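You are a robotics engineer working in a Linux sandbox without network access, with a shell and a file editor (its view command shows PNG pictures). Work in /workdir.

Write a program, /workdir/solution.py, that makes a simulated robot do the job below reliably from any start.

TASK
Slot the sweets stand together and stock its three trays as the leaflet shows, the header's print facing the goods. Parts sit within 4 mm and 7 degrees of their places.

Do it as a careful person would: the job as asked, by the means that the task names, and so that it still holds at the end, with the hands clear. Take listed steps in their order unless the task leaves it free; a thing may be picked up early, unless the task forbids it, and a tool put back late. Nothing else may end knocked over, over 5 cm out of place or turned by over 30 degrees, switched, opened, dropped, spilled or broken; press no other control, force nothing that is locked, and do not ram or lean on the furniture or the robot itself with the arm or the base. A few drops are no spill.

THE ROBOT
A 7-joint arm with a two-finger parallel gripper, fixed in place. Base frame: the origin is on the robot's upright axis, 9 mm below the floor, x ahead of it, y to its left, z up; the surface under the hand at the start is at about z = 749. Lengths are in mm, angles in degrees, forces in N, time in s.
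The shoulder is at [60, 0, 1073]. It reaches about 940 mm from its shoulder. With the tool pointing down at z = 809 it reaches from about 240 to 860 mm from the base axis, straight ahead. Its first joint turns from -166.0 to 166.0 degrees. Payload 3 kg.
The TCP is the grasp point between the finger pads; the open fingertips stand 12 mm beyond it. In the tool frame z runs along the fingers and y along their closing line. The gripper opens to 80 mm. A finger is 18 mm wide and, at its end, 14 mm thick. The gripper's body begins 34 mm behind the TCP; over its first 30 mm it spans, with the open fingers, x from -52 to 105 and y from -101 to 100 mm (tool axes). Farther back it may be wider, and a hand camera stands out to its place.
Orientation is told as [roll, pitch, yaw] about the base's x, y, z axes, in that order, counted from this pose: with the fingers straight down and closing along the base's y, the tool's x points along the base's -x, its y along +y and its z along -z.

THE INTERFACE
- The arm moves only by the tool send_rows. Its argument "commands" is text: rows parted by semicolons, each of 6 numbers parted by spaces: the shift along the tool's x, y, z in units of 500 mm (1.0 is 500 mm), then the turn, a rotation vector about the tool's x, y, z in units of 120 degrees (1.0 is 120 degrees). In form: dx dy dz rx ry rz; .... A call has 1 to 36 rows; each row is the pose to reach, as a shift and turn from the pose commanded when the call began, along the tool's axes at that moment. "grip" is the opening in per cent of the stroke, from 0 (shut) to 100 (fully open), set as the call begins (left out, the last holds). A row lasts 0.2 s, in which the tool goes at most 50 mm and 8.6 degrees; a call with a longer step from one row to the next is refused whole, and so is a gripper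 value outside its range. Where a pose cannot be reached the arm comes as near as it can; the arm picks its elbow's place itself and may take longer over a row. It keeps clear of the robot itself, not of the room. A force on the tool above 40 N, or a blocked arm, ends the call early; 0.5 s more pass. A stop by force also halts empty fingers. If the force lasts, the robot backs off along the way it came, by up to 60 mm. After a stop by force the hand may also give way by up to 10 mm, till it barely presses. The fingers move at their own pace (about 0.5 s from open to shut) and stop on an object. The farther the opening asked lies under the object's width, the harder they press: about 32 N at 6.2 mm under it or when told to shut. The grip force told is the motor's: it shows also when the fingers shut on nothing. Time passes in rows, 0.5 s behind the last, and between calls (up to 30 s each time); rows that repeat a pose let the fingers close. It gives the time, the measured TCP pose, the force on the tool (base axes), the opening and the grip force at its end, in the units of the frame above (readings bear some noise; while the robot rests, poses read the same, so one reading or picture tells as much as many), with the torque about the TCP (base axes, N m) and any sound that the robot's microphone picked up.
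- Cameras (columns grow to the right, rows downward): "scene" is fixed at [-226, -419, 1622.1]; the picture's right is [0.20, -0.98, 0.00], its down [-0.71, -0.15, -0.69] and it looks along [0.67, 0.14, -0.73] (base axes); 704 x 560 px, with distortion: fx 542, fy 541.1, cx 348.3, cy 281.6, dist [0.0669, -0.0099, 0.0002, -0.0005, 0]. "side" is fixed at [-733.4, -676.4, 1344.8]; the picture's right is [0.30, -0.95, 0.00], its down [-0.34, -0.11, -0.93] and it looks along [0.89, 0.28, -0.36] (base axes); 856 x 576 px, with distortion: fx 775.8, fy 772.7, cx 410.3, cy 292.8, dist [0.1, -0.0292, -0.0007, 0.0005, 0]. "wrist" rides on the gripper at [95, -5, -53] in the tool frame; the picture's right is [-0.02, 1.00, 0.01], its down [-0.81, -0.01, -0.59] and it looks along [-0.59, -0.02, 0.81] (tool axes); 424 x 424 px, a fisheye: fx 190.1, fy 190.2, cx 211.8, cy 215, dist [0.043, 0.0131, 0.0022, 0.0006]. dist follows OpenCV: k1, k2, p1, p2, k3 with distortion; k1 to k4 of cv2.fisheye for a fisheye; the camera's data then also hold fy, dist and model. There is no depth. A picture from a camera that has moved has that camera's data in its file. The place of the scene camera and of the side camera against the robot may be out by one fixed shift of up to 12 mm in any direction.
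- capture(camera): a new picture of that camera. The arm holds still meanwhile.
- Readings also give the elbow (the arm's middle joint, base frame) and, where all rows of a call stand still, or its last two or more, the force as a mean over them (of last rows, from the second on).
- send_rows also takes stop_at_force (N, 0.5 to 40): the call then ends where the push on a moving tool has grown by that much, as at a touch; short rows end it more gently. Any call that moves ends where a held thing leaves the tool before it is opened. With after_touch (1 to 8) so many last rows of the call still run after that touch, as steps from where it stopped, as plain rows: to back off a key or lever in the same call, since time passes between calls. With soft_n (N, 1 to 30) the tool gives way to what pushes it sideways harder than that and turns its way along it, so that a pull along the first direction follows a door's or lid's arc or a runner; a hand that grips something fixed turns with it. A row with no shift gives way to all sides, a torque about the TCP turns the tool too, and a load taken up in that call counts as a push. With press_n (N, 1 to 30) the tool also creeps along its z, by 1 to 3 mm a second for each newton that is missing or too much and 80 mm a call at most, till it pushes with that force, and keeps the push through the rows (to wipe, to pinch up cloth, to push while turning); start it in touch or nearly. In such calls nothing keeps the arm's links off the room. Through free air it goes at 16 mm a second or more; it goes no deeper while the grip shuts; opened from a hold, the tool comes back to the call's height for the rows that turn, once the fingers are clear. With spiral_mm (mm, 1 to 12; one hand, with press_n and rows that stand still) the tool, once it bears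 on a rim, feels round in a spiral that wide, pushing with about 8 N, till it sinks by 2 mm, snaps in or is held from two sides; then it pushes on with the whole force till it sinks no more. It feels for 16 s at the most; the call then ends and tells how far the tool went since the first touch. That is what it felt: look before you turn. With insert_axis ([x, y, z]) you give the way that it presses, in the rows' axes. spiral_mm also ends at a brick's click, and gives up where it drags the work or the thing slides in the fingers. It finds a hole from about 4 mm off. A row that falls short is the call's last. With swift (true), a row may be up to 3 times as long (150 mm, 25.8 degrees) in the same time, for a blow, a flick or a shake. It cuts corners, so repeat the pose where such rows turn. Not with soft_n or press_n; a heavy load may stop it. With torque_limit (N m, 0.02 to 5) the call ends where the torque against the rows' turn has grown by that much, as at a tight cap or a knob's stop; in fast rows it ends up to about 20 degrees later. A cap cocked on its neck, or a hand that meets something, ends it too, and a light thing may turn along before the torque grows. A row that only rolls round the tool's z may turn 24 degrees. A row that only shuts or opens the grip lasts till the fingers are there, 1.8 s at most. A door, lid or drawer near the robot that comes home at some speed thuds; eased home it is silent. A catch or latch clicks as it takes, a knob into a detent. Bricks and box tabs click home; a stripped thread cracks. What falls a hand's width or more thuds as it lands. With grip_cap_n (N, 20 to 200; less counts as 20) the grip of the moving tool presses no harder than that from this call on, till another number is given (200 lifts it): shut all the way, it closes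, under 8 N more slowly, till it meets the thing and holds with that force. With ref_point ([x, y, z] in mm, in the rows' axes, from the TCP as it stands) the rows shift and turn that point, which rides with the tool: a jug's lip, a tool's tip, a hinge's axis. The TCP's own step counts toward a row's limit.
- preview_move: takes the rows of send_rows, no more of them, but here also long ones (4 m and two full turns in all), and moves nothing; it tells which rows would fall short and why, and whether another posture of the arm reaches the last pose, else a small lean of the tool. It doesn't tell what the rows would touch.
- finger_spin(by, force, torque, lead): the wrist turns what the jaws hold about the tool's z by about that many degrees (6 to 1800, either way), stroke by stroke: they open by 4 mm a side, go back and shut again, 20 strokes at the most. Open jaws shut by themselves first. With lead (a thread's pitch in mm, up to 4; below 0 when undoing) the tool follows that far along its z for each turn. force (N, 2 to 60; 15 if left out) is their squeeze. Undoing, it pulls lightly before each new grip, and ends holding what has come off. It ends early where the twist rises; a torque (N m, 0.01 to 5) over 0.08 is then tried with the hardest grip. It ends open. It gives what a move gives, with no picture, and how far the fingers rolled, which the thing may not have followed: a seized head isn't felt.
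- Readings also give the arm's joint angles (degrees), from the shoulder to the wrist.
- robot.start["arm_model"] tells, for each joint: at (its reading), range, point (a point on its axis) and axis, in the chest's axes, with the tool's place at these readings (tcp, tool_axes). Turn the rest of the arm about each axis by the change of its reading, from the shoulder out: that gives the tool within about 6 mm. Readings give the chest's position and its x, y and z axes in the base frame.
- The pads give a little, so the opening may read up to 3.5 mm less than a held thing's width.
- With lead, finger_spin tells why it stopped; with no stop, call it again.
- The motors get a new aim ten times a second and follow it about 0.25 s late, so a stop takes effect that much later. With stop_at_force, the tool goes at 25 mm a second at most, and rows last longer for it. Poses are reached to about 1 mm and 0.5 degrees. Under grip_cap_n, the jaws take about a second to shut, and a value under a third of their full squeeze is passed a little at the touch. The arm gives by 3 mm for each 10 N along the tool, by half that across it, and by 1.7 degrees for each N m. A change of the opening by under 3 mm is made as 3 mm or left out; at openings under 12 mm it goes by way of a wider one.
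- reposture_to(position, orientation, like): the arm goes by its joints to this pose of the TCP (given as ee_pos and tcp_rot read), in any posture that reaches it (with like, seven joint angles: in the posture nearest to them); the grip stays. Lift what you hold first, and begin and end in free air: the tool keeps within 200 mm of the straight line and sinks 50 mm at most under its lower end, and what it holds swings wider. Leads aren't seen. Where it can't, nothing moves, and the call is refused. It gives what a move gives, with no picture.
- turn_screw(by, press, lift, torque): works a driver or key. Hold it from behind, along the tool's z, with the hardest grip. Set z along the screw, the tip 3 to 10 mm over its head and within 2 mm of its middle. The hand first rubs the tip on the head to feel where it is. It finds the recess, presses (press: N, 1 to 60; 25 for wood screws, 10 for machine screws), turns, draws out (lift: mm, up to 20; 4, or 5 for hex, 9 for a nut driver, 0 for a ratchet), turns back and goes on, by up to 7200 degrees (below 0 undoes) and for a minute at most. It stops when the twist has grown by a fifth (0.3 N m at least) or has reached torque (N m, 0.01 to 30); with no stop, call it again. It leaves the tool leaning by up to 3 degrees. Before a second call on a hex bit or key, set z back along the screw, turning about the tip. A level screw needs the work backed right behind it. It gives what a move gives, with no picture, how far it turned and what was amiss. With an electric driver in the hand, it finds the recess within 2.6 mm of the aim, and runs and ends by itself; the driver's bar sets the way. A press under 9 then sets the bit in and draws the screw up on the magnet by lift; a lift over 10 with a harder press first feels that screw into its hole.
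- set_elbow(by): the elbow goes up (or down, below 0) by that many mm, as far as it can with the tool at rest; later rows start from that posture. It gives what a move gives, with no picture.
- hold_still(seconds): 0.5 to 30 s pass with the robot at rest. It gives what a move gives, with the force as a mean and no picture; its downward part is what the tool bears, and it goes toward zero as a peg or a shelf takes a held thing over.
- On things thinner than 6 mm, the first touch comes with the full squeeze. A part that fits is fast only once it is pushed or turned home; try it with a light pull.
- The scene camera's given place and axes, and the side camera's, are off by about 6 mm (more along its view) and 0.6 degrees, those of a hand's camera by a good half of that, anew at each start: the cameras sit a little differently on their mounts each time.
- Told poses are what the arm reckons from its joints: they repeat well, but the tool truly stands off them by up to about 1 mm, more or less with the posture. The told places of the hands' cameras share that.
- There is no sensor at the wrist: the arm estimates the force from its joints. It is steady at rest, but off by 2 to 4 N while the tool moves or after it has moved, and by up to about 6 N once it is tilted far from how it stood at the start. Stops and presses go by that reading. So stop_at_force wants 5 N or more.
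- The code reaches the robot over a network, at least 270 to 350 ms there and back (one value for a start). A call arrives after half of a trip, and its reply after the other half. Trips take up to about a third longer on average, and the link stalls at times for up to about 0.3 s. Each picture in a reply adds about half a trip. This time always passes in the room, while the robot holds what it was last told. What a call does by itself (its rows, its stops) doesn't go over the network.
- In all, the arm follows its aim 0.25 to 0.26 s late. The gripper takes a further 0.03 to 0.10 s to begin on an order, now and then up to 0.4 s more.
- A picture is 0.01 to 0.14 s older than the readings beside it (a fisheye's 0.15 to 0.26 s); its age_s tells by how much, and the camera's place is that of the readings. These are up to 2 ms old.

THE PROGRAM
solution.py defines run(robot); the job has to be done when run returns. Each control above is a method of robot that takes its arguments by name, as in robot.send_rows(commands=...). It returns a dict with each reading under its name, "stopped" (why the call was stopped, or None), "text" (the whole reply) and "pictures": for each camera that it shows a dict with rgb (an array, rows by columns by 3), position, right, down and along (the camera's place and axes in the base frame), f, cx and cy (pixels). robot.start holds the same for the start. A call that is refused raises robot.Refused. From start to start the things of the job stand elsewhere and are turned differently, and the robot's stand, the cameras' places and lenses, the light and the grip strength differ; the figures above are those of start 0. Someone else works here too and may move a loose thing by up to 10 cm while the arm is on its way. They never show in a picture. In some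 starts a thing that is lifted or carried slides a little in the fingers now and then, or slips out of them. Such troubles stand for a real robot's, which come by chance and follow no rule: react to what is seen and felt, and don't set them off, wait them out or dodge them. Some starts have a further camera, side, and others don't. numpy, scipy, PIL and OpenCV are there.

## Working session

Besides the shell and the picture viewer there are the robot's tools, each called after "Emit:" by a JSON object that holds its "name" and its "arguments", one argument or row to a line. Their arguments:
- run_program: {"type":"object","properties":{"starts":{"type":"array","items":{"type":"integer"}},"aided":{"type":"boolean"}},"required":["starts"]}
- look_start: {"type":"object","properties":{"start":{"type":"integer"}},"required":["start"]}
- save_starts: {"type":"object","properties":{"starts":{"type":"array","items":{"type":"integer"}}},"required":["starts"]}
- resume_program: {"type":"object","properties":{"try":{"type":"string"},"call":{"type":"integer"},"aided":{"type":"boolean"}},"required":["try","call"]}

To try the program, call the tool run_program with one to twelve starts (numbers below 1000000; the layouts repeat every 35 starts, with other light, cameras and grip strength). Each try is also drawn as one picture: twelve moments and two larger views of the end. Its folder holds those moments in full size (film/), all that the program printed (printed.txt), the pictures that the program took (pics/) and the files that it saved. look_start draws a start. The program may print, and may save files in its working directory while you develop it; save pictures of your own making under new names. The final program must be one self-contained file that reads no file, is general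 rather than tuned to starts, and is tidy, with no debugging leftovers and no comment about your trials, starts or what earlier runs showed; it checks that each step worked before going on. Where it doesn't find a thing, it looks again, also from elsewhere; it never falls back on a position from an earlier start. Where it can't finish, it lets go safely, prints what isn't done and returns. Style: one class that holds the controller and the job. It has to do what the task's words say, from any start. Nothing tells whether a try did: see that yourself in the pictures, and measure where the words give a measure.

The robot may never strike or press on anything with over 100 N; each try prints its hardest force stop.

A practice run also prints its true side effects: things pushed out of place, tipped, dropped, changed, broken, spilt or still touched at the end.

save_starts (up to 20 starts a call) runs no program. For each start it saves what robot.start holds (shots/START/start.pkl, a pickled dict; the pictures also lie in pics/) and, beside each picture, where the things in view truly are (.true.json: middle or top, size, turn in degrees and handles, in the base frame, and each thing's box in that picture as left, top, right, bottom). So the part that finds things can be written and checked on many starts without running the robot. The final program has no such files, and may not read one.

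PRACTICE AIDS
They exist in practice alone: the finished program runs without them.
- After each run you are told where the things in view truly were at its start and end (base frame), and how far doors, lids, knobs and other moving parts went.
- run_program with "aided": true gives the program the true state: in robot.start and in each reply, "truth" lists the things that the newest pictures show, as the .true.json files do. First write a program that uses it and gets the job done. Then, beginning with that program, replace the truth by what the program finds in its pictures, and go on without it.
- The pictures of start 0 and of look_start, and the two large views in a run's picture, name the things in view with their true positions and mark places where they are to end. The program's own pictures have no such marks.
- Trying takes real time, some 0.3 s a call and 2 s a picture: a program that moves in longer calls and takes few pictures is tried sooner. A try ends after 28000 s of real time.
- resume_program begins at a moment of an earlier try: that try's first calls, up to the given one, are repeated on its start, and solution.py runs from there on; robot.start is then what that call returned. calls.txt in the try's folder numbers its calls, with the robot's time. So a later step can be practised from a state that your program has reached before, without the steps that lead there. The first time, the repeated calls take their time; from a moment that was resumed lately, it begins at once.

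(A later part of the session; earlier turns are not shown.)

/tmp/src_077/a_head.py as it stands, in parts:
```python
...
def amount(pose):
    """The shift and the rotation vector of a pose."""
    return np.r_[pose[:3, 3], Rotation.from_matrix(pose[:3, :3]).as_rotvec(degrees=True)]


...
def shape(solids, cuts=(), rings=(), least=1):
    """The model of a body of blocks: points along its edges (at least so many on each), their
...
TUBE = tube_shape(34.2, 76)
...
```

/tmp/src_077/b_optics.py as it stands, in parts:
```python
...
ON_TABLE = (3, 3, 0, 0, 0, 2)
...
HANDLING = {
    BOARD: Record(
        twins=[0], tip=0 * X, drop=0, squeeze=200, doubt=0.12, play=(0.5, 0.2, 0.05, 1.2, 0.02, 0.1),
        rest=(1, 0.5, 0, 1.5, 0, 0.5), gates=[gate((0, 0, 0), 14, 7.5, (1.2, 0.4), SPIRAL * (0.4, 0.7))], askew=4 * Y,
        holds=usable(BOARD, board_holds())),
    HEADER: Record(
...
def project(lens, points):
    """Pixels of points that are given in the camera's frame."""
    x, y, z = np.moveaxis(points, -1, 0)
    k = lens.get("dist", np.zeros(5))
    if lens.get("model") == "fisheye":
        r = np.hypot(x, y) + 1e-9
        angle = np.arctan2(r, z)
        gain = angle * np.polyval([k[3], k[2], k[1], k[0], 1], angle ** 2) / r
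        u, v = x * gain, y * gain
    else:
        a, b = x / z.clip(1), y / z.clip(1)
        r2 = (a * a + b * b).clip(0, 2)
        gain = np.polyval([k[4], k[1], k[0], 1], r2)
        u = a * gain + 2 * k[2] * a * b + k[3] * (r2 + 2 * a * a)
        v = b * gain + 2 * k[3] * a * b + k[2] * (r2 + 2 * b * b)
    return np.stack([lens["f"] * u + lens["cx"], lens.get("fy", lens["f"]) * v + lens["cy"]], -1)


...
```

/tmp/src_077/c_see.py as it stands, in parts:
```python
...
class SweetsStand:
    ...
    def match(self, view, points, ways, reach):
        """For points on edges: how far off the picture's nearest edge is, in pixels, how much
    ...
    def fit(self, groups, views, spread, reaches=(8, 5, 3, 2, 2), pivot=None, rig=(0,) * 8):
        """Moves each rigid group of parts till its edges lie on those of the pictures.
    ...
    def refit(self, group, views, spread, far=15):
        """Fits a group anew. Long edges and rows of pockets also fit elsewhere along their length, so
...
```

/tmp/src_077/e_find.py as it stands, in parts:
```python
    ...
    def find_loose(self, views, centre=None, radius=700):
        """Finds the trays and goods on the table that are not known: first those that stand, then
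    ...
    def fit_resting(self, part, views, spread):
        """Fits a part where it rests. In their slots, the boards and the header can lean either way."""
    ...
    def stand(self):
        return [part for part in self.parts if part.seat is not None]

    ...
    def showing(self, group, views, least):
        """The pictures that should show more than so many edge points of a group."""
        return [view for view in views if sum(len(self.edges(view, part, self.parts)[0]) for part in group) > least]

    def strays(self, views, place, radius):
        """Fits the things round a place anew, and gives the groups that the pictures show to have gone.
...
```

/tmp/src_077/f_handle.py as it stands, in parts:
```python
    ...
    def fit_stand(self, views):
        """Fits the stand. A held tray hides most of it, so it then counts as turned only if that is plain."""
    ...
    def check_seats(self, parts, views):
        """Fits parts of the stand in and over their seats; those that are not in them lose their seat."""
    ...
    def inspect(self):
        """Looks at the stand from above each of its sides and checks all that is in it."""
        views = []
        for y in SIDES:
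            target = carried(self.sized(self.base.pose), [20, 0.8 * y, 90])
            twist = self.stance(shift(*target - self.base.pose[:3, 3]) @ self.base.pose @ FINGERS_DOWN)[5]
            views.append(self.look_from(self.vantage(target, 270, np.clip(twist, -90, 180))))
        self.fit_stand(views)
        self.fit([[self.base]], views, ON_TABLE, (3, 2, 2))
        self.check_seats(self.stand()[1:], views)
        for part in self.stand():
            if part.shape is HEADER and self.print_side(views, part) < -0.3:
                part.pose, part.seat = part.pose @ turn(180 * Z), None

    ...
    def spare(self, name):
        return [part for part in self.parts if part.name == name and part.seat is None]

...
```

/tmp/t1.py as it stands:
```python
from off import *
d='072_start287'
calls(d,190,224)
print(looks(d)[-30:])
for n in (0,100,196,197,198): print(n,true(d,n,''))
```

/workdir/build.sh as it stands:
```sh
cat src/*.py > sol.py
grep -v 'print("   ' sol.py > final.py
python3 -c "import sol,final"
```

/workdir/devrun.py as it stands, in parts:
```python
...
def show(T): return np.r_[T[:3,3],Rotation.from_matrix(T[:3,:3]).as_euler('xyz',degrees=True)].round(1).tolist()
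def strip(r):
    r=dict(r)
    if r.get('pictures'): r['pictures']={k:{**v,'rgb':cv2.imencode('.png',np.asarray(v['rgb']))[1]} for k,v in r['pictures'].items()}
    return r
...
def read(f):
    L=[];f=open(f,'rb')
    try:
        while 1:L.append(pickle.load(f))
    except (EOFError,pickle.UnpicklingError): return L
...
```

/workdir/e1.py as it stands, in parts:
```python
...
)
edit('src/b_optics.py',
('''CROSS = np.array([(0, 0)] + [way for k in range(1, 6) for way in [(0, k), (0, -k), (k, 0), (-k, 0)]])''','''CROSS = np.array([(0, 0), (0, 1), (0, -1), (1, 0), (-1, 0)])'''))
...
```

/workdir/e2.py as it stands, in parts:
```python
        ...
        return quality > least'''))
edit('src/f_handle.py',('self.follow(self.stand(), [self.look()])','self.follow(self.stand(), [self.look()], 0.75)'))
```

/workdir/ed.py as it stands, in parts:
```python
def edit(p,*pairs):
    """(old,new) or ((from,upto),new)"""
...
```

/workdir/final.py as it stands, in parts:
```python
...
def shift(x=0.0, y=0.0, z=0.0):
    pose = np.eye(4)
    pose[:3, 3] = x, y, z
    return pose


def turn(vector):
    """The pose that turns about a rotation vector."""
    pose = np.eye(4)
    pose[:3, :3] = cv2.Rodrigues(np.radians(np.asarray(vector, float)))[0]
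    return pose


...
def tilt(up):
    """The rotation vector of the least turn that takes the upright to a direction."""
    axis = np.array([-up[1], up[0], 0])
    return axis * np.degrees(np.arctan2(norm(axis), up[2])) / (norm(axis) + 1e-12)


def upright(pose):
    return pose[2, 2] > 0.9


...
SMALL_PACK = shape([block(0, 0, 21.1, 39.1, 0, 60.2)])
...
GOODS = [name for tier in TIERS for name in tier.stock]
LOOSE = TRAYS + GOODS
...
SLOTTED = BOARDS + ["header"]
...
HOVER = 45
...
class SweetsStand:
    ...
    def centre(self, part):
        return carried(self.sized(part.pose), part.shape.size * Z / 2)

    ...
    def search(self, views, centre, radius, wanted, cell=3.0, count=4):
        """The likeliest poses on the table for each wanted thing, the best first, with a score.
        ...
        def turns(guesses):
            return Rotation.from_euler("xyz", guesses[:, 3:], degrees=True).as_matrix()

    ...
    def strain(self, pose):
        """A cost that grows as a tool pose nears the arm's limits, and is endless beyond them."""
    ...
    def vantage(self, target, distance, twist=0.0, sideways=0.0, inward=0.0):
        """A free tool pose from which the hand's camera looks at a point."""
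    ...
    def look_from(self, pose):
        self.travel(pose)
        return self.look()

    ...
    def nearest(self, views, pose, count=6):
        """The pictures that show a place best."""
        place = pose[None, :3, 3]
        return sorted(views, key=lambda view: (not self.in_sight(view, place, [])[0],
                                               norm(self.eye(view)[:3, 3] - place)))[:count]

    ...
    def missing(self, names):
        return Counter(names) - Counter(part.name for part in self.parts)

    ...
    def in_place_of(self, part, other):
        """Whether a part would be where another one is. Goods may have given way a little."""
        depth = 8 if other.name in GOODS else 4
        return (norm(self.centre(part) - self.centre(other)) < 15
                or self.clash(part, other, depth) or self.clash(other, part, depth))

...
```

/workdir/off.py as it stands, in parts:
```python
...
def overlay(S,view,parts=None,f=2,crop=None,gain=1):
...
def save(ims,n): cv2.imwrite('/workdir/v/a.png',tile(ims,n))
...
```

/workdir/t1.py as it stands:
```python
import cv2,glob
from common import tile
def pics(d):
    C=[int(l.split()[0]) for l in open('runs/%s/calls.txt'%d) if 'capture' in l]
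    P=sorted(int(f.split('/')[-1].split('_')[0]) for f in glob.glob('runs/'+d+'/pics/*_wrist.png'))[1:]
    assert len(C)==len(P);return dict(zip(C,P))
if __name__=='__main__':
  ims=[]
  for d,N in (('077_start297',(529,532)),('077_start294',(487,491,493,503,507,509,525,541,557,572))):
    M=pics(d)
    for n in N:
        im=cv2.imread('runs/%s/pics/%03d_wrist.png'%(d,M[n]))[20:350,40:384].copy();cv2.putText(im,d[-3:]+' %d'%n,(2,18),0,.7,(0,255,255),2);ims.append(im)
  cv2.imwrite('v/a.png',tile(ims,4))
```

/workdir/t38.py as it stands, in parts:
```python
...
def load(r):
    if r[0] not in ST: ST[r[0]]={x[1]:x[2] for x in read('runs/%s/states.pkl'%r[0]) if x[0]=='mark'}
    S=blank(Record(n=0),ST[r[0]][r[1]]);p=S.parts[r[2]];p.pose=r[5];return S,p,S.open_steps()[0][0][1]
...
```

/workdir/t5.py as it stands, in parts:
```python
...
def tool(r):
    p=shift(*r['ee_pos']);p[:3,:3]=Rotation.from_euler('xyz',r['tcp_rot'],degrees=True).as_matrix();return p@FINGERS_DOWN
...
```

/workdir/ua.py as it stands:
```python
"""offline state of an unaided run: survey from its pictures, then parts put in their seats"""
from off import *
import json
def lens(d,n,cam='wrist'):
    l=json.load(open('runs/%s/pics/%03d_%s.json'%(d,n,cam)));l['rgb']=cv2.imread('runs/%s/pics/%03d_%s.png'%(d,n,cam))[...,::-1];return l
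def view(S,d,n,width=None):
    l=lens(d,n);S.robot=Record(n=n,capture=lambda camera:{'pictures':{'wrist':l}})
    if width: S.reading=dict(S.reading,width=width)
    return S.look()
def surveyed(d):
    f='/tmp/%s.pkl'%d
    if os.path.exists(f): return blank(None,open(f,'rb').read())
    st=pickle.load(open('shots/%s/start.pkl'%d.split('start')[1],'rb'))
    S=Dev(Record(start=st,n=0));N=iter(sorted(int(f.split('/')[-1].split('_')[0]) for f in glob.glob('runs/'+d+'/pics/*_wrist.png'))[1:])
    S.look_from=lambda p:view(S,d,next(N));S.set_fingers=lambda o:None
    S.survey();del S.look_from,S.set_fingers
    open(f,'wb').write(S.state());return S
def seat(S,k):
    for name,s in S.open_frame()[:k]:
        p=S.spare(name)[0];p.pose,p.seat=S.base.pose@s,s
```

View /workdir/v/a.png

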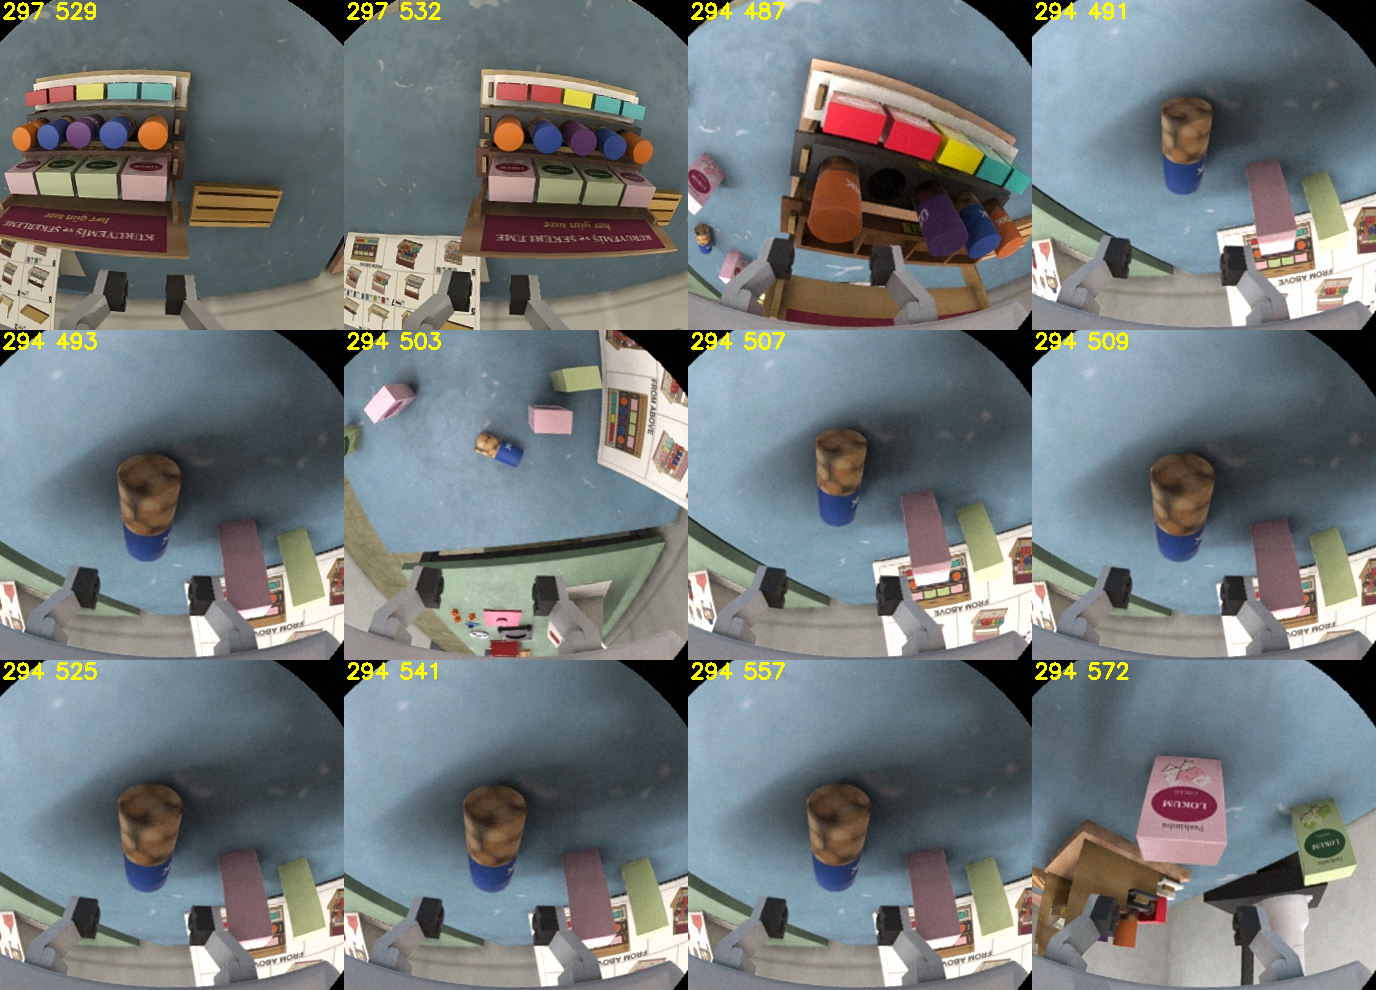

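```bash
cd /workdir; cat > t2.py <<'E'
from ua import *
from t1 import pics
d='077_start297';M=pics(d);S=surveyed(d)
for step in S.steps:
    for name,s in step:
        p=S.spare(name)[0];p.pose,p.seat=S.base.pose@s,s
V=[view(S,d,M[n],40) for n in (529,532)]
S.fit_stand(V);S.fit([[S.base]],V,ON_TABLE,(3,2,2));S.check_seats(S.stand()[1:],V)
ims=[overlay(S,v,f=3,crop=(40,70,384,290)) for v in V]
d='077_start294';M=pics(d);S=surveyed(d)
for step in S.steps[:-1]:
    for name,s in step:
        p=S.spare(name)[0];p.pose,p.seat=S.base.pose@s,s
S.parts.remove([p for p in S.parts if p.name=='peanut tube'][0])
S.parts=[p for p in S.parts if p.name not in('rose pack','pistachio pack')]
V=[view(S,d,M[n],50) for n in (497,500,503)]
S.find_top=lambda p:None
S.find_loose(V,V[0].tool[:3,3],300)
for n in (491,493,509):
    v=view(S,d,M[n],50);t=S.spare('peanut tube')[0];o=t.pose
    print(n,S.strays([v],t.pose[:3,3],160),S.fit_resting(t,[v],HANDLING[TUBE].rest),amount(inv(o)@t.pose).round(1))
    for p in S.spare('rose pack')+S.spare('pistachio pack'):
        o=p.pose;print('   ',p.name,show(o),norm((o-t.pose)[:2,3]).round(),len(S.showing([p],[v],len(p.shape.points)/4)),S.refit([p],[v],ON_TABLE,100).round(2),amount(inv(o)@p.pose).round(1));p.pose=o
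    if n<500: ims.append(overlay(S,v,f=3,crop=(40,110,384,330)))
save(ims,2)
E
python3 t2.py 2>&1 | cut -c1-250
```

```text
   sheet 0.87
   print -0.58 0.0
== surveyed @52 t=0 cpu=50
   sits header [1.06 0.47] [-0.   0.2  0. ] [0.  0.3]
   sits pistachio pack [1.07 0.81] [ 0.   0.7 -0. ] [-0.1 -0.1]
   sits hazelnut tube [1.02 0.94] [-0.6  0.9 -0. ] [-0.1 -0.1]
   sits pistachio pack [1.06 0.94] [-0.4  0.4 -0. ] [-0.  -0.1]
   sits mint pack [1.05 0.81] [0.4 0.5 0. ] [0. 0.]
   sits rose pack [1.06 0.97] [-0.1  0.5  0. ] [ 0.  -0.1]
   sits cherry pack [1.05 0.81] [ 0.1  0.7 -0. ] [-0.1  0. ]
   sits lemon pack [1.03 0.91] [0.3 0.2 0. ] [0. 0.]
   sits peanut tube [1.01 0.93] [-0.4  0.  -0. ] [ 0.1 -0.1]
   sits raisin tube [1.02 0.9 ] [-0.8  0.4 -0. ] [ 0.  -0.1]
   sits hazelnut tube [1.04 0.96] [-0.1  0.5 -0. ] [-0. -0.]
   sits mint pack [0.91 0.86] [0.1 0.4 0. ] [ 0. -0.]
   sits peanut tube [1.04 0.96] [ 0.   0.8 -0. ] [-0.1 -0. ]
   sits cherry pack [0.91 0.76] [ 0.2  0.9 -0. ] [-0.1  0. ]
   sits rose pack [1.03 0.91] [ 0.   0.4 -0. ] [-0. -0.]
   sheet 0.9
   print -0.78 0.0
== surveyed @51 t=0 cpu=109
FOUND True [('rose pack', [589.0, 17.7, 744.2, 0.0, 0.0, 146.3]), ('pistachio pack', [494.2, -76.6, 744.2, 0.0, 0.0, -0.5]), ('rose pack', [817.9, 75.9, 744.2, 0.0, 0.0, 116.0]), ('pistachio pack', [823.6, 146.5, 744.2, 0.0, 0.0, 129.9]), ('peanut tu
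491 [] 0.7805276209992854 [ 0.  -0.3  0.7 -0.5  0.   0. ]
    rose pack [589.0, 17.7, 744.2, 0.0, 0.0, 146.3] 153.0 0 0.0 [-2.6 -0.8  0.   0.   0.   0.2]
    rose pack [817.4, 75.6, 744.2, 0.0, 0.0, 115.7] 112.0 1 0.96 [-0.   0.   0.   0.   0.  -0.1]
    pistachio pack [494.2, -76.6, 744.2, 0.0, 0.0, -0.5] 256.0 1 0.03 [ 2.   0.6  0.   0.   0.  -0.4]
    pistachio pack [823.6, 146.5, 744.2, 0.0, 0.0, 129.9] 173.0 1 0.77 [-0.   1.4  0.   0.   0.  -0.2]
GONE [('rose pack', [589.0, 18.0])] 545
493 [[<sol.Record object at 0x7fd2bb288290>]] 0.8685319318521194 [ 0.   0.   0.5  0.1 -0.  -0. ]
    rose pack [589.0, 17.7, 744.2, 0.0, 0.0, 146.3] 154.0 1 0.17 [-1.1  0.8  0.   0.   0.  -0.5]
    rose pack [816.9, 75.5, 744.2, 0.0, 0.0, 116.5] 111.0 1 0.89 [0.1 0.  0.  0.  0.  0.3]
    pistachio pack [494.2, -76.6, 744.2, 0.0, 0.0, -0.5] 257.0 1 0.08 [-0.9  0.6  0.   0.   0.  -0.1]
    pistachio pack [823.6, 146.5, 744.2, 0.0, 0.0, 129.9] 173.0 1 0.8 [ 0.1  0.6  0.   0.   0.  -0. ]
GONE [('rose pack', [589.0, 18.0])] 562
509 [[<sol.Record object at 0x7fd2bb288290>]] 0.8138092032603323 [ 0.   0.2 -0.2  0.   0.  -0. ]
    rose pack [589.0, 17.7, 744.2, 0.0, 0.0, 146.3] 153.0 1 0.15 [ 0.1  0.1  0.   0.   0.  -0.1]
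    rose pack [816.9, 75.5, 744.2, 0.0, 0.0, 116.3] 111.0 1 0.93 [-0.  -0.   0.   0.   0.  -0.1]
    pistachio pack [494.2, -76.6, 744.2, 0.0, 0.0, -0.5] 257.0 1 0.08 [-0.  -0.6  0.   0.   0.   0. ]
    pistachio pack [823.6, 146.5, 744.2, 0.0, 0.0, 129.9] 173.0 1 0.71 [0.4 0.5 0.  0.  0.  0.3]
```

View /workdir/v/a.png

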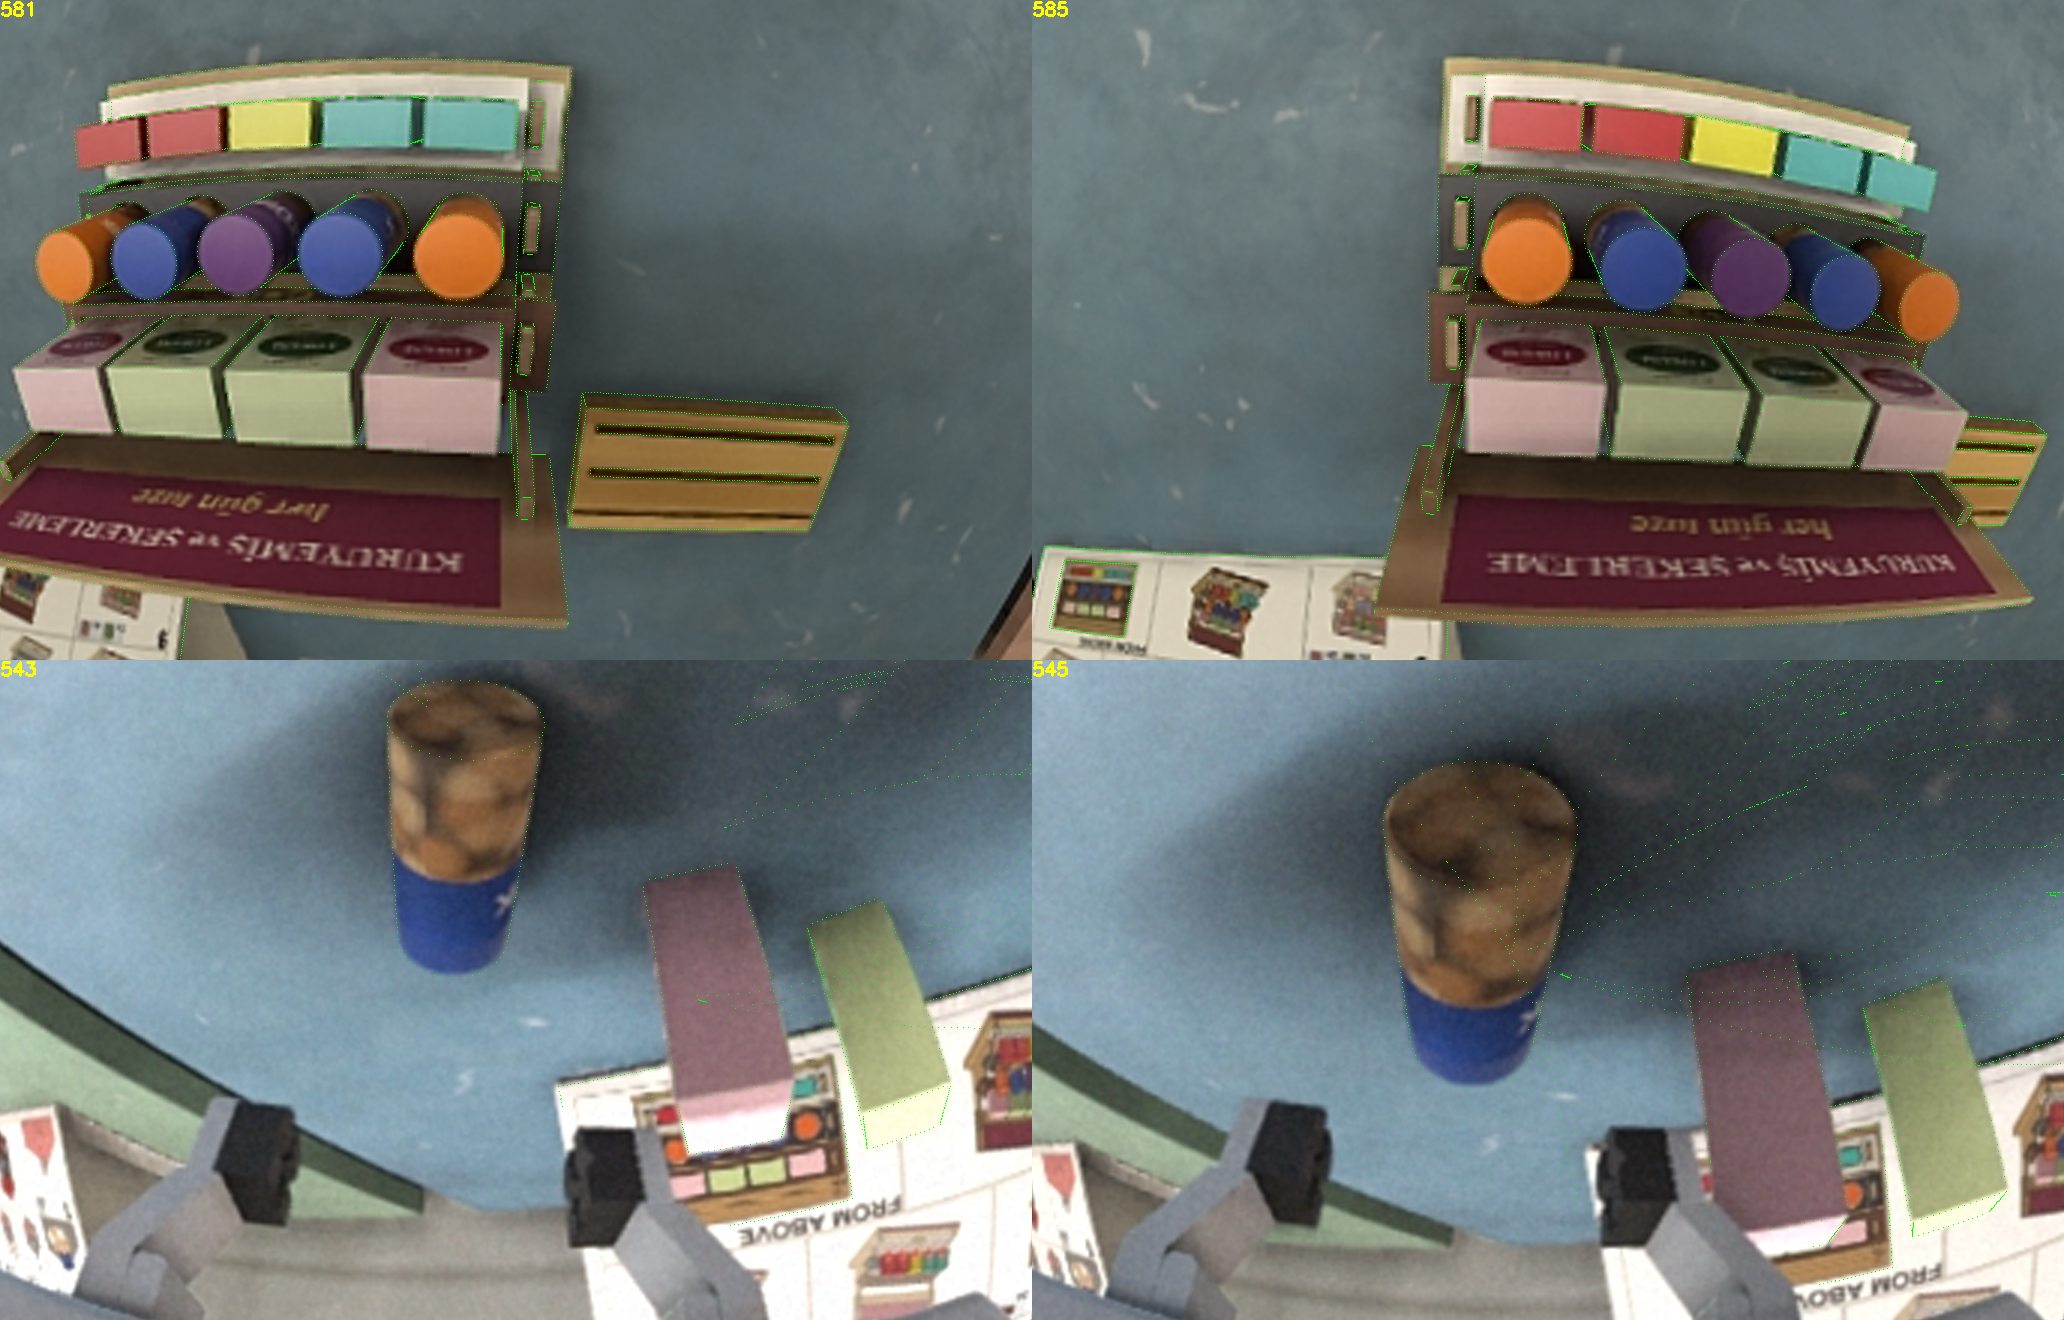

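```bash
cd /workdir; cat > t3.py <<'E'
import glob,json,re,numpy as np
a=np.linspace(0,np.pi,400);bad=[];n=0;lo=9
for d in sorted(glob.glob('runs/0[5-7]*')):
    f=sorted(glob.glob(d+'/pics/*_wrist.json'))
    if not f: continue
    l=json.load(open(f[0]));k=l['dist'];r=l['f']*a*np.polyval([k[3],k[2],k[1],k[0],1],a*a);n+=1
    lo=min(lo,np.polyval([k[3],k[2],k[1],k[0],1],2))
    back=a[(a>1.5)&(abs(r)<215)]
    if len(back): bad.append('%s:%d-%d'%(d[5:].replace('_start','/'),*np.degrees([back.min(),back.max()])))
print(n,len(bad),lo,bad)
rows=[]
for f in sorted(glob.glob('runs/0[3-7]*/out.txt')):
    L=open(f).read().split('\n')
    for i,l in enumerate(L):
        m=re.match(r'\s+sits (\w+ (?:pack|tube)) \[([\d. ]+)\]',l)
        if m:
            q=list(map(float,m[2].split()));rows.append((q[0]-max(q[1:]),f[5:-8],l.strip(),'sits' in L[i-1] or 'sits' in L[i+1]))
print(len(rows),sum(r[3] for r in rows))
for r in sorted(rows)[:45]: print('%.2f'%r[0],*r[1:])
E
python3 t3.py | cut -c1-900
```

```text
111 24 0.87 ['051/27:143-171', '057/221:130-156', '057/222:149-161', '057/224:135-152', '057/228:120-140', '058/235:164-175', '058/237:153-175', '062/242:153-165', '062/246:180-180', '062/249:162-178', '062/250:168-180', '062/251:152-164', '063/254:179-180', '063/263:166-177', '067/254:179-180', '067/269:146-161', '068/281:135-161', '069/288:149-167', '069/289:125-145', '072/288:149-167', '072/289:125-145', '073/289:125-145', '074/289:125-145', '077/294:115-140']
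1656 932
-0.34 041_start27 sits raisin tube [0.42 0.76] [-0.4  0.4  1.9] [-0.  -4.1] True
-0.25 057_start226 sits cherry pack [0.67 0.92] [ 0.1 -1.7  8. ] [ 3.  -0.3] True
-0.24 067_start256 sits mint pack [0.69 0.93] [0.9 1.6 2.5] [-0.1 -2.4] False
-0.19 041_start5 sits cherry pack [0.59 0.78] [-4.5 -0.3  7.1] [0.7 0.2] True
-0.18 041_start27 sits raisin tube [0.59 0.77] [-1.4  0.4  1.9] [ 0.1 -3.1] True
-0.18 041_start5 sits lemon pack [0.4  0.58] [-2.8  1.   3.5] [-0.  -4.3] True
-0.14 053_start5 sits lemon pack [0.74 0.88] [-1.  -0.4  2.6] [-0.8  2.2] False
-0.14 062_start245 sits mint pack [0.7  0.84] [-0.9  0.9  2.2] [0.1 0.3] False
-0.14 063_start258 sits mint pack [0.81 0.95] [1.4 0.7 3.6] [-0.2 -3.7] False
-0.11 062_start240 sits lemon pack [0.8  0.91] [0.6 0.7 4. ] [ 0.2 -3.3] False
-0.11 067_start264 sits mint pack [0.8  0.91] [-1.1  0.3  2.1] [-0.1  0.3] False
-0.10 062_start241 sits mint pack [0.83 0.93] [-1.3  1.5  1.6] [0.2 0.4] False
-0.10 067_start270 sits lemon pack [0.83 0.93] [-0.4  1.2  2.3] [ 0.9 -2.4] False
-0.10 041_start27 sits mint pack [0.81 0.91] [0.5 0.1 2.3] [-0.  -3.5] False
-0.10 057_start220 sits pistachio pack [0.87 0.97] [ 0.1 -0.5  2.3] [-0.4 -1.9] False
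-0.10 057_start229 sits mint pack [0.8 0.9] [-1.3  0.3  2.6] [-0.7  0.8] False
-0.09 030_start189 sits pistachio pack [0.86 0.95] [0.5 0.8 2. ] [ 0.2 -1.8] False
-0.09 041_start5 sits mint pack [0.81 0.9 ] [-1.  -0.1  2.5] [-0.3  2.6] False
-0.09 062_start245 sits pistachio pack [0.85 0.94] [ 0.7 -0.3  2.2] [-0.3 -1.9] False
-0.08 063_start252 sits mint pack [0.85 0.93] [-2.2 -0.8  2. ] [-1.   0.1] False
-0.07 030_start219 sits lemon pack [0.82 0.89] [-0.2 -0.9  3.5] [-0.  -3.2] False
-0.07 057_start226 sits cherry pack [0.8  0.87] [ 0.3 -1.4  7.9] [ 3.1 -0.6] True
-0.07 062_start246 sits pistachio pack [0.88 0.95] [-0.4  0.1  1.9] [ 0.1 -1.6] False
-0.06 062_start249 sits pistachio pack [0.85 0.91] [-2.3 -0.6  1.6] [-0.2  0.4] False
-0.06 057_start221 sits mint pack [0.88 0.94] [1.2 0.4 1.9] [-0.1 -2.3] False
-0.06 062_start245 sits pistachio pack [0.88 0.94] [ 0.2 -1.4  2.1] [-0.1 -1.8] False
-0.05 030_start219 sits mint pack [0.82 0.87] [ 0.7 -0.4  3.9] [-0.1 -3.2] False
-0.05 067_start266 sits rose pack [0.9  0.95] [3.4 0.3 3.5] [-0.1  0.2] False
-0.04 057_start221 sits cherry pack [0.82 0.86] [-0.2 -1.5  7.6] [ 3.2 -0.1] True
-0.04 057_start223 sits cherry pack [0.89 0.93] [-1.3 -0.5  3.2] [-0.4  1.8] True
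-0.04 063_start263 sits rose pack [0.87 0.91] [-1.8  0.6  1.8] [-0.5 -0.1] False
-0.04 062_start246 sits pistachio pack [0.91 0.95] [0.2 0.3 1.8] [ 0.2 -1.6] False
-0.04 067_start254 sits pistachio pack [0.93 0.97] [-0.5  0.2  1.8] [-0.1 -1.6] False
-0.04 067_start270 sits rose pack [0.93 0.97] [-0.7 -1.2  1.8] [-0.  -1.4] False
-0.03 063_start258 sits rose pack [0.95 0.98] [-0.5  0.8  2. ] [-0.2 -1.3] False
-0.02 030_start189 sits pistachio pack [0.9  0.92] [-1.3  0.6  1.9] [0.1 0.8] False
-0.02 057_start220 sits pistachio pack [0.95 0.97] [-1.   0.1  2.2] [-0.3 -1.7] False
-0.02 062_start240 sits pistachio pack [0.94 0.96] [-0.5 -0.1  2. ] [ 0.2 -1.6] False
-0.02 062_start251 sits cherry pack [0.94 0.96] [2.1 0.7 2.5] [-0.3 -2.7] True
-0.02 067_start270 sits mint pack [0.86 0.88] [0.7 0.5 2.1] [-0.3 -2.8] False
-0.02 062_start243 sits cherry pack [0.81 0.83] [-3.1  0.8  6. ] [-3.   1.8] True
-0.01 062_start244 sits rose pack [0.96 0.97] [-0.1 -0.3  2.1] [-0.1 -1.3] False
-0.01 062_start251 sits pistachio pack [0.89 0.9 ] [-0.9  1.   1.8] [ 0.3 -1.3] False
-0.01 063_start255 sits mint pack [0.95 0.96] [-1.7 -0.5  1.8] [-0.4 -0.2] False
-0.01 067_start256 sits pistachio pack [0.95 0.96] [0.4 0.9 2. ] [-0.1 -1.4] False
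```

```bash
cd /workdir; python3 - <<'E'
from ed import edit
edit('src/b_optics.py',
('''    """Pixels of points that are given in the camera's frame."""
''','''    """Pixels of points that are given in the camera's frame. Far outside the picture, the lens's
    polynomial would fold back into it, so it is held constant there."""
'''),
("k[0], 1], angle ** 2) / r","k[0], 1], (angle ** 2).clip(0, 2)) / r"))
edit('src/f_handle.py',
('''        """Looks at the stand from above each of its sides and checks all that is in it."""
''','''        """Looks at the stand from above each of its sides and checks all that is in it. Goods that
        seem to be out of their pockets are checked again with pictures from all round them."""
'''),
('''        self.check_seats(self.stand()[1:], views)
''','''        pockets = [(part, part.seat) for part in self.stand() if part.name in GOODS]
        self.check_seats(self.stand()[1:], views)
        for part, seat in pockets:
            if part.seat is None:
                around = [self.look_from(self.vantage(self.centre(part), 250, twist)) for twist in (90, 0, -70)]
                part.pose, part.seat = self.base.pose @ seat, seat
                self.check_seats([part], views + around)
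'''))
E
sh build.sh; python3 - <<'E'
from ed import edit
edit('t2.py',("ims=[overlay(S,v,f=3,crop=(40,70,384,290)) for v in V]","print('more');S.check_seats([p for p in S.stand() if p.shape is SMALL_PACK],V+[view(S,d,M[n],40) for n in (536,539,542)]);ims=[]"))
E
python3 t2.py 2>&1 | cut -c1-150 | sed -n '/^more/,$p'; awk 'length>125{print FILENAME":"FNR": "length}' final.py
```

```text
more
   sits mint pack [1.   0.92] [0.7 0.6 0. ] [0.  0.1]
   sits cherry pack [1.   0.94] [ 0.2  0.7 -0. ] [-0.1  0. ]
   sits lemon pack [1.04 0.95] [0.3 0.2 0. ] [0.1 0.1]
   sits mint pack [0.99 0.88] [0.7 0.4 0. ] [0.  0.1]
   sits cherry pack [1.   0.94] [ 0.6  1.2 -0. ] [-0.1  0.1]
FOUND True [('rose pack', [589.0, 17.7, 744.2, 0.0, 0.0, 146.3]), ('pistachio pack', [494.2, -76.6, 744.2, 0.0, 0.0, -0.5]), ('rose pack', [817.9, 75.
491 [] 0.7805276209992854 [ 0.  -0.3  0.7 -0.5  0.   0. ]
    rose pack [589.0, 17.7, 744.2, 0.0, 0.0, 146.3] 153.0 0 0.0 [-0.  0.  0.  0.  0. -0.]
    rose pack [817.4, 75.6, 744.2, 0.0, 0.0, 115.7] 112.0 1 0.96 [-0.   0.   0.   0.   0.  -0.1]
    pistachio pack [494.2, -76.6, 744.2, 0.0, 0.0, -0.5] 256.0 0 0.0 [-0. -0.  0.  0.  0.  0.]
    pistachio pack [823.6, 146.5, 744.2, 0.0, 0.0, 129.9] 173.0 1 0.77 [-0.   1.4  0.   0.   0.  -0.2]
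493 [] 0.8685319318521194 [ 0.   0.   0.5  0.1 -0.  -0. ]
    rose pack [589.0, 17.7, 744.2, 0.0, 0.0, 146.3] 154.0 0 0.0 [-0.  0.  0.  0.  0. -0.]
    rose pack [816.9, 75.5, 744.2, 0.0, 0.0, 116.5] 111.0 1 0.89 [0.1 0.  0.  0.  0.  0.3]
    pistachio pack [494.2, -76.6, 744.2, 0.0, 0.0, -0.5] 257.0 0 0.0 [-0. -0.  0.  0.  0.  0.]
    pistachio pack [823.6, 146.5, 744.2, 0.0, 0.0, 129.9] 173.0 1 0.8 [ 0.1  0.6  0.   0.   0.  -0. ]
509 [] 0.8138092032603323 [ 0.   0.2 -0.2  0.   0.  -0. ]
    rose pack [589.0, 17.7, 744.2, 0.0, 0.0, 146.3] 153.0 0 0.0 [-0.  0.  0.  0.  0. -0.]
    rose pack [816.9, 75.5, 744.2, 0.0, 0.0, 116.3] 111.0 1 0.93 [-0.  -0.   0.   0.   0.  -0.1]
    pistachio pack [494.2, -76.6, 744.2, 0.0, 0.0, -0.5] 257.0 0 0.0 [-0. -0.  0.  0.  0.  0.]
    pistachio pack [823.6, 146.5, 744.2, 0.0, 0.0, 129.9] 173.0 1 0.71 [0.4 0.5 0.  0.  0.  0.3]
final.py:798: 128
final.py:1172: 131
final.py:1265: 127
final.py:1371: 128
final.py:1481: 126
final.py:1697: 135
final.py:1891: 126
final.py:1928: 128
```

```bash
cd /workdir; grep -c "clip(0, 2)) / r" final.py; grep -c "views + around" final.py; awk 'length>120{print FNR": "$0}' final.py
```

```text
1
1
375:         way = hold(model.size * Z / 2, yaw, lean, body.size[0 if yaw % 180 else 1], 15 + yaw % 180 / 15 + abs(lean) / 10,
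798:             guesses[:, :3] = random.choice(cloud, 20000) - np.einsum("nij,nj->ni", turns(guesses), random.choice(points, 20000))
931:                 options.append((norm(np.r_[weights @ (steps - way)[:2], (turned - angles) / give]), shift(*steps) @ pose))
1172:             for (name, pose, _), found in zip(ways, self.search(views, self.middle if centre is None else centre, radius, wanted)):
1202:             if self.missing(SLOTTED + LOOSE)[part.name] and not any(self.in_place_of(part, other) for other in self.parts):
1235:             poses = [self.rack.pose @ self.offset(x * RACK_PITCH, 0, RACK_FLOOR) @ turn((a + 90 * (name != "header")) * Z)
1263:         views = [self.look_from(self.vantage(self.centre(part), 220, *how)) for how in [(0, 0, 20), (80, 20), (-80, -20)]]
1265:         band = np.linspace([depth / 2 + 0.3, -width / 4, 0], [depth / 2 + 0.3, width / 4, 0], 9) * [1, not part.shape.round, 1]
1371:                 self.refit([part], self.nearest(views, part.pose), ON_TABLE if part is self.rack else HANDLING[part.shape].rest)
1391:         strain = max(self.strain(pose), self.strain(shift(z=HOVER + 20) @ pose)) + 20 * slant if slant < 0.35 else np.inf
1481:         firm, = self.fit([[part]], [view], (0.3, 0.25, 0.5 if part.shape is BOARD else 0.05, 0.1, 0.2, 0.1), (3, 2, 2), frame)
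1678:                 self.slide(pose, shift(z=-4) @ self.base.pose @ seat @ inv(board.pose) @ pose, step=3, stop_at_force=force)
1697:             if quality < 0.55 or norm(error[:2]) > 7 or highest > 3.5 + 2.5 * (part.name in GOODS) or norm(tilt(part.pose[:3, 2])) > 5:
1891:         plans = [plan for part in self.spare(name) if covering <= {part} and (plan := self.plan(part, self.base.pose @ seat))]
1928:                 or any(self.draw_out(part) for part in wanted if not upright(part.pose) and part.pose[2, 3] < self.table + 40)):
```

```bash
cd /workdir; cp final.py /tmp/before_wrap.py; python3 - <<'E'
import glob
R=[
("15 + yaw % 180 / 15 + abs(lean) / 10,\n", None),
("body.size[0 if yaw % 180 else 1], 15 + yaw","body.size[0 if yaw % 180 else 1],\n                   15 + yaw"),
('guesses[:, :3] = random.choice(cloud, 20000) - np.einsum("nij,nj->ni", turns(guesses), random.choice(points, 20000))',
 'guesses[:, :3] = (random.choice(cloud, 20000)\n                              - np.einsum("nij,nj->ni", turns(guesses), random.choice(points, 20000)))'),
("(turned - angles) / give]), shift(*steps) @ pose))","(turned - angles) / give]),\n                                shift(*steps) @ pose))"),
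("in zip(ways, self.search(views, self.middle","in zip(\n                    ways, self.search(views, self.middle"),
("if self.missing(SLOTTED + LOOSE)[part.name] and not any(self.in_place_of(part, other) for other in self.parts):",
 "if (self.missing(SLOTTED + LOOSE)[part.name]\n                    and not any(self.in_place_of(part, other) for other in self.parts)):"),
('RACK_FLOOR) @ turn((a + 90 * (name != "header")) * Z)\n                     for x in (1, 0, -1) for a in (0, 180)]',
 'RACK_FLOOR)\n                     @ turn((a + 90 * (name != "header")) * Z) for x in (1, 0, -1) for a in (0, 180)]'),
("220, *how)) for how in [(0, 0, 20)","220, *how))\n                 for how in [(0, 0, 20)"),
("band = np.linspace([depth / 2 + 0.3, -width / 4, 0], [depth / 2 + 0.3, width / 4, 0], 9) * [1, not part.shape.round, 1]",
 "band = (np.linspace([depth / 2 + 0.3, -width / 4, 0], [depth / 2 + 0.3, width / 4, 0], 9)\n                * [1, not part.shape.round, 1])"),
("self.nearest(views, part.pose), ON_TABLE if part","self.nearest(views, part.pose),\n                           ON_TABLE if part"),
("strain = max(self.strain(pose), self.strain(shift(z=HOVER + 20) @ pose)) + 20 * slant if slant < 0.35 else np.inf",
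 "strain = (max(self.strain(pose), self.strain(shift(z=HOVER + 20) @ pose)) + 20 * slant\n                  if slant < 0.35 else np.inf)"),
("0.1, 0.2, 0.1), (3, 2, 2), frame)","0.1, 0.2, 0.1),\n                         (3, 2, 2), frame)"),
("@ inv(board.pose) @ pose, step=3, stop_at_force=force)","@ inv(board.pose) @ pose,\n                           step=3, stop_at_force=force)"),
("if quality < 0.55 or norm(error[:2]) > 7 or highest > 3.5 + 2.5 * (part.name in GOODS) or norm(tilt(part.pose[:3, 2])) > 5:",
 "if (quality < 0.55 or norm(error[:2]) > 7 or highest > 3.5 + 2.5 * (part.name in GOODS)\n                    or norm(tilt(part.pose[:3, 2])) > 5):"),
("plans = [plan for part in self.spare(name) if covering","plans = [plan for part in self.spare(name)\n                 if covering"),
("for part in wanted if not upright(part.pose) and","for part in wanted\n                       if not upright(part.pose) and"),
]
F={f:open(f).read() for f in glob.glob('src/*.py')}
for a,b in R:
    if b is None: continue
    assert sum(t.count(a) for t in F.values())==1,a
    F={f:t.replace(a,b) for f,t in F.items()}
for f,t in F.items(): open(f,'w').write(t)
E
sh build.sh; python3 -c "
import ast
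print('same code:',ast.dump(ast.parse(open('final.py').read()))==ast.dump(ast.parse(open('/tmp/before_wrap.py').read())))
t=ast.parse(open('final.py').read());s=open('final.py').read();import re
print('unused:',[n.name for n in ast.walk(t) if isinstance(n,ast.FunctionDef) and len(re.findall(r'\b%s\b'%n.name,s))<2],[w for w in set(re.findall(r'\b[A-Z_]{3,}\b',s)) if len(re.findall(r'\b%s\b'%w,s))<2])"; awk 'length>120' final.py | wc -l; grep -niE "trial|debug|earlier run|start [0-9]|TODO" final.py; cp final.py solution.py; cp final.py /tmp/final_078.py; rm -rf /tmp/src_078; cp -r src /tmp/src_078
```

```text
same code: True
unused: [] ['BORDER_CONSTANT', 'INTER_CUBIC', 'INTER_LINEAR', 'TCP']
0
```

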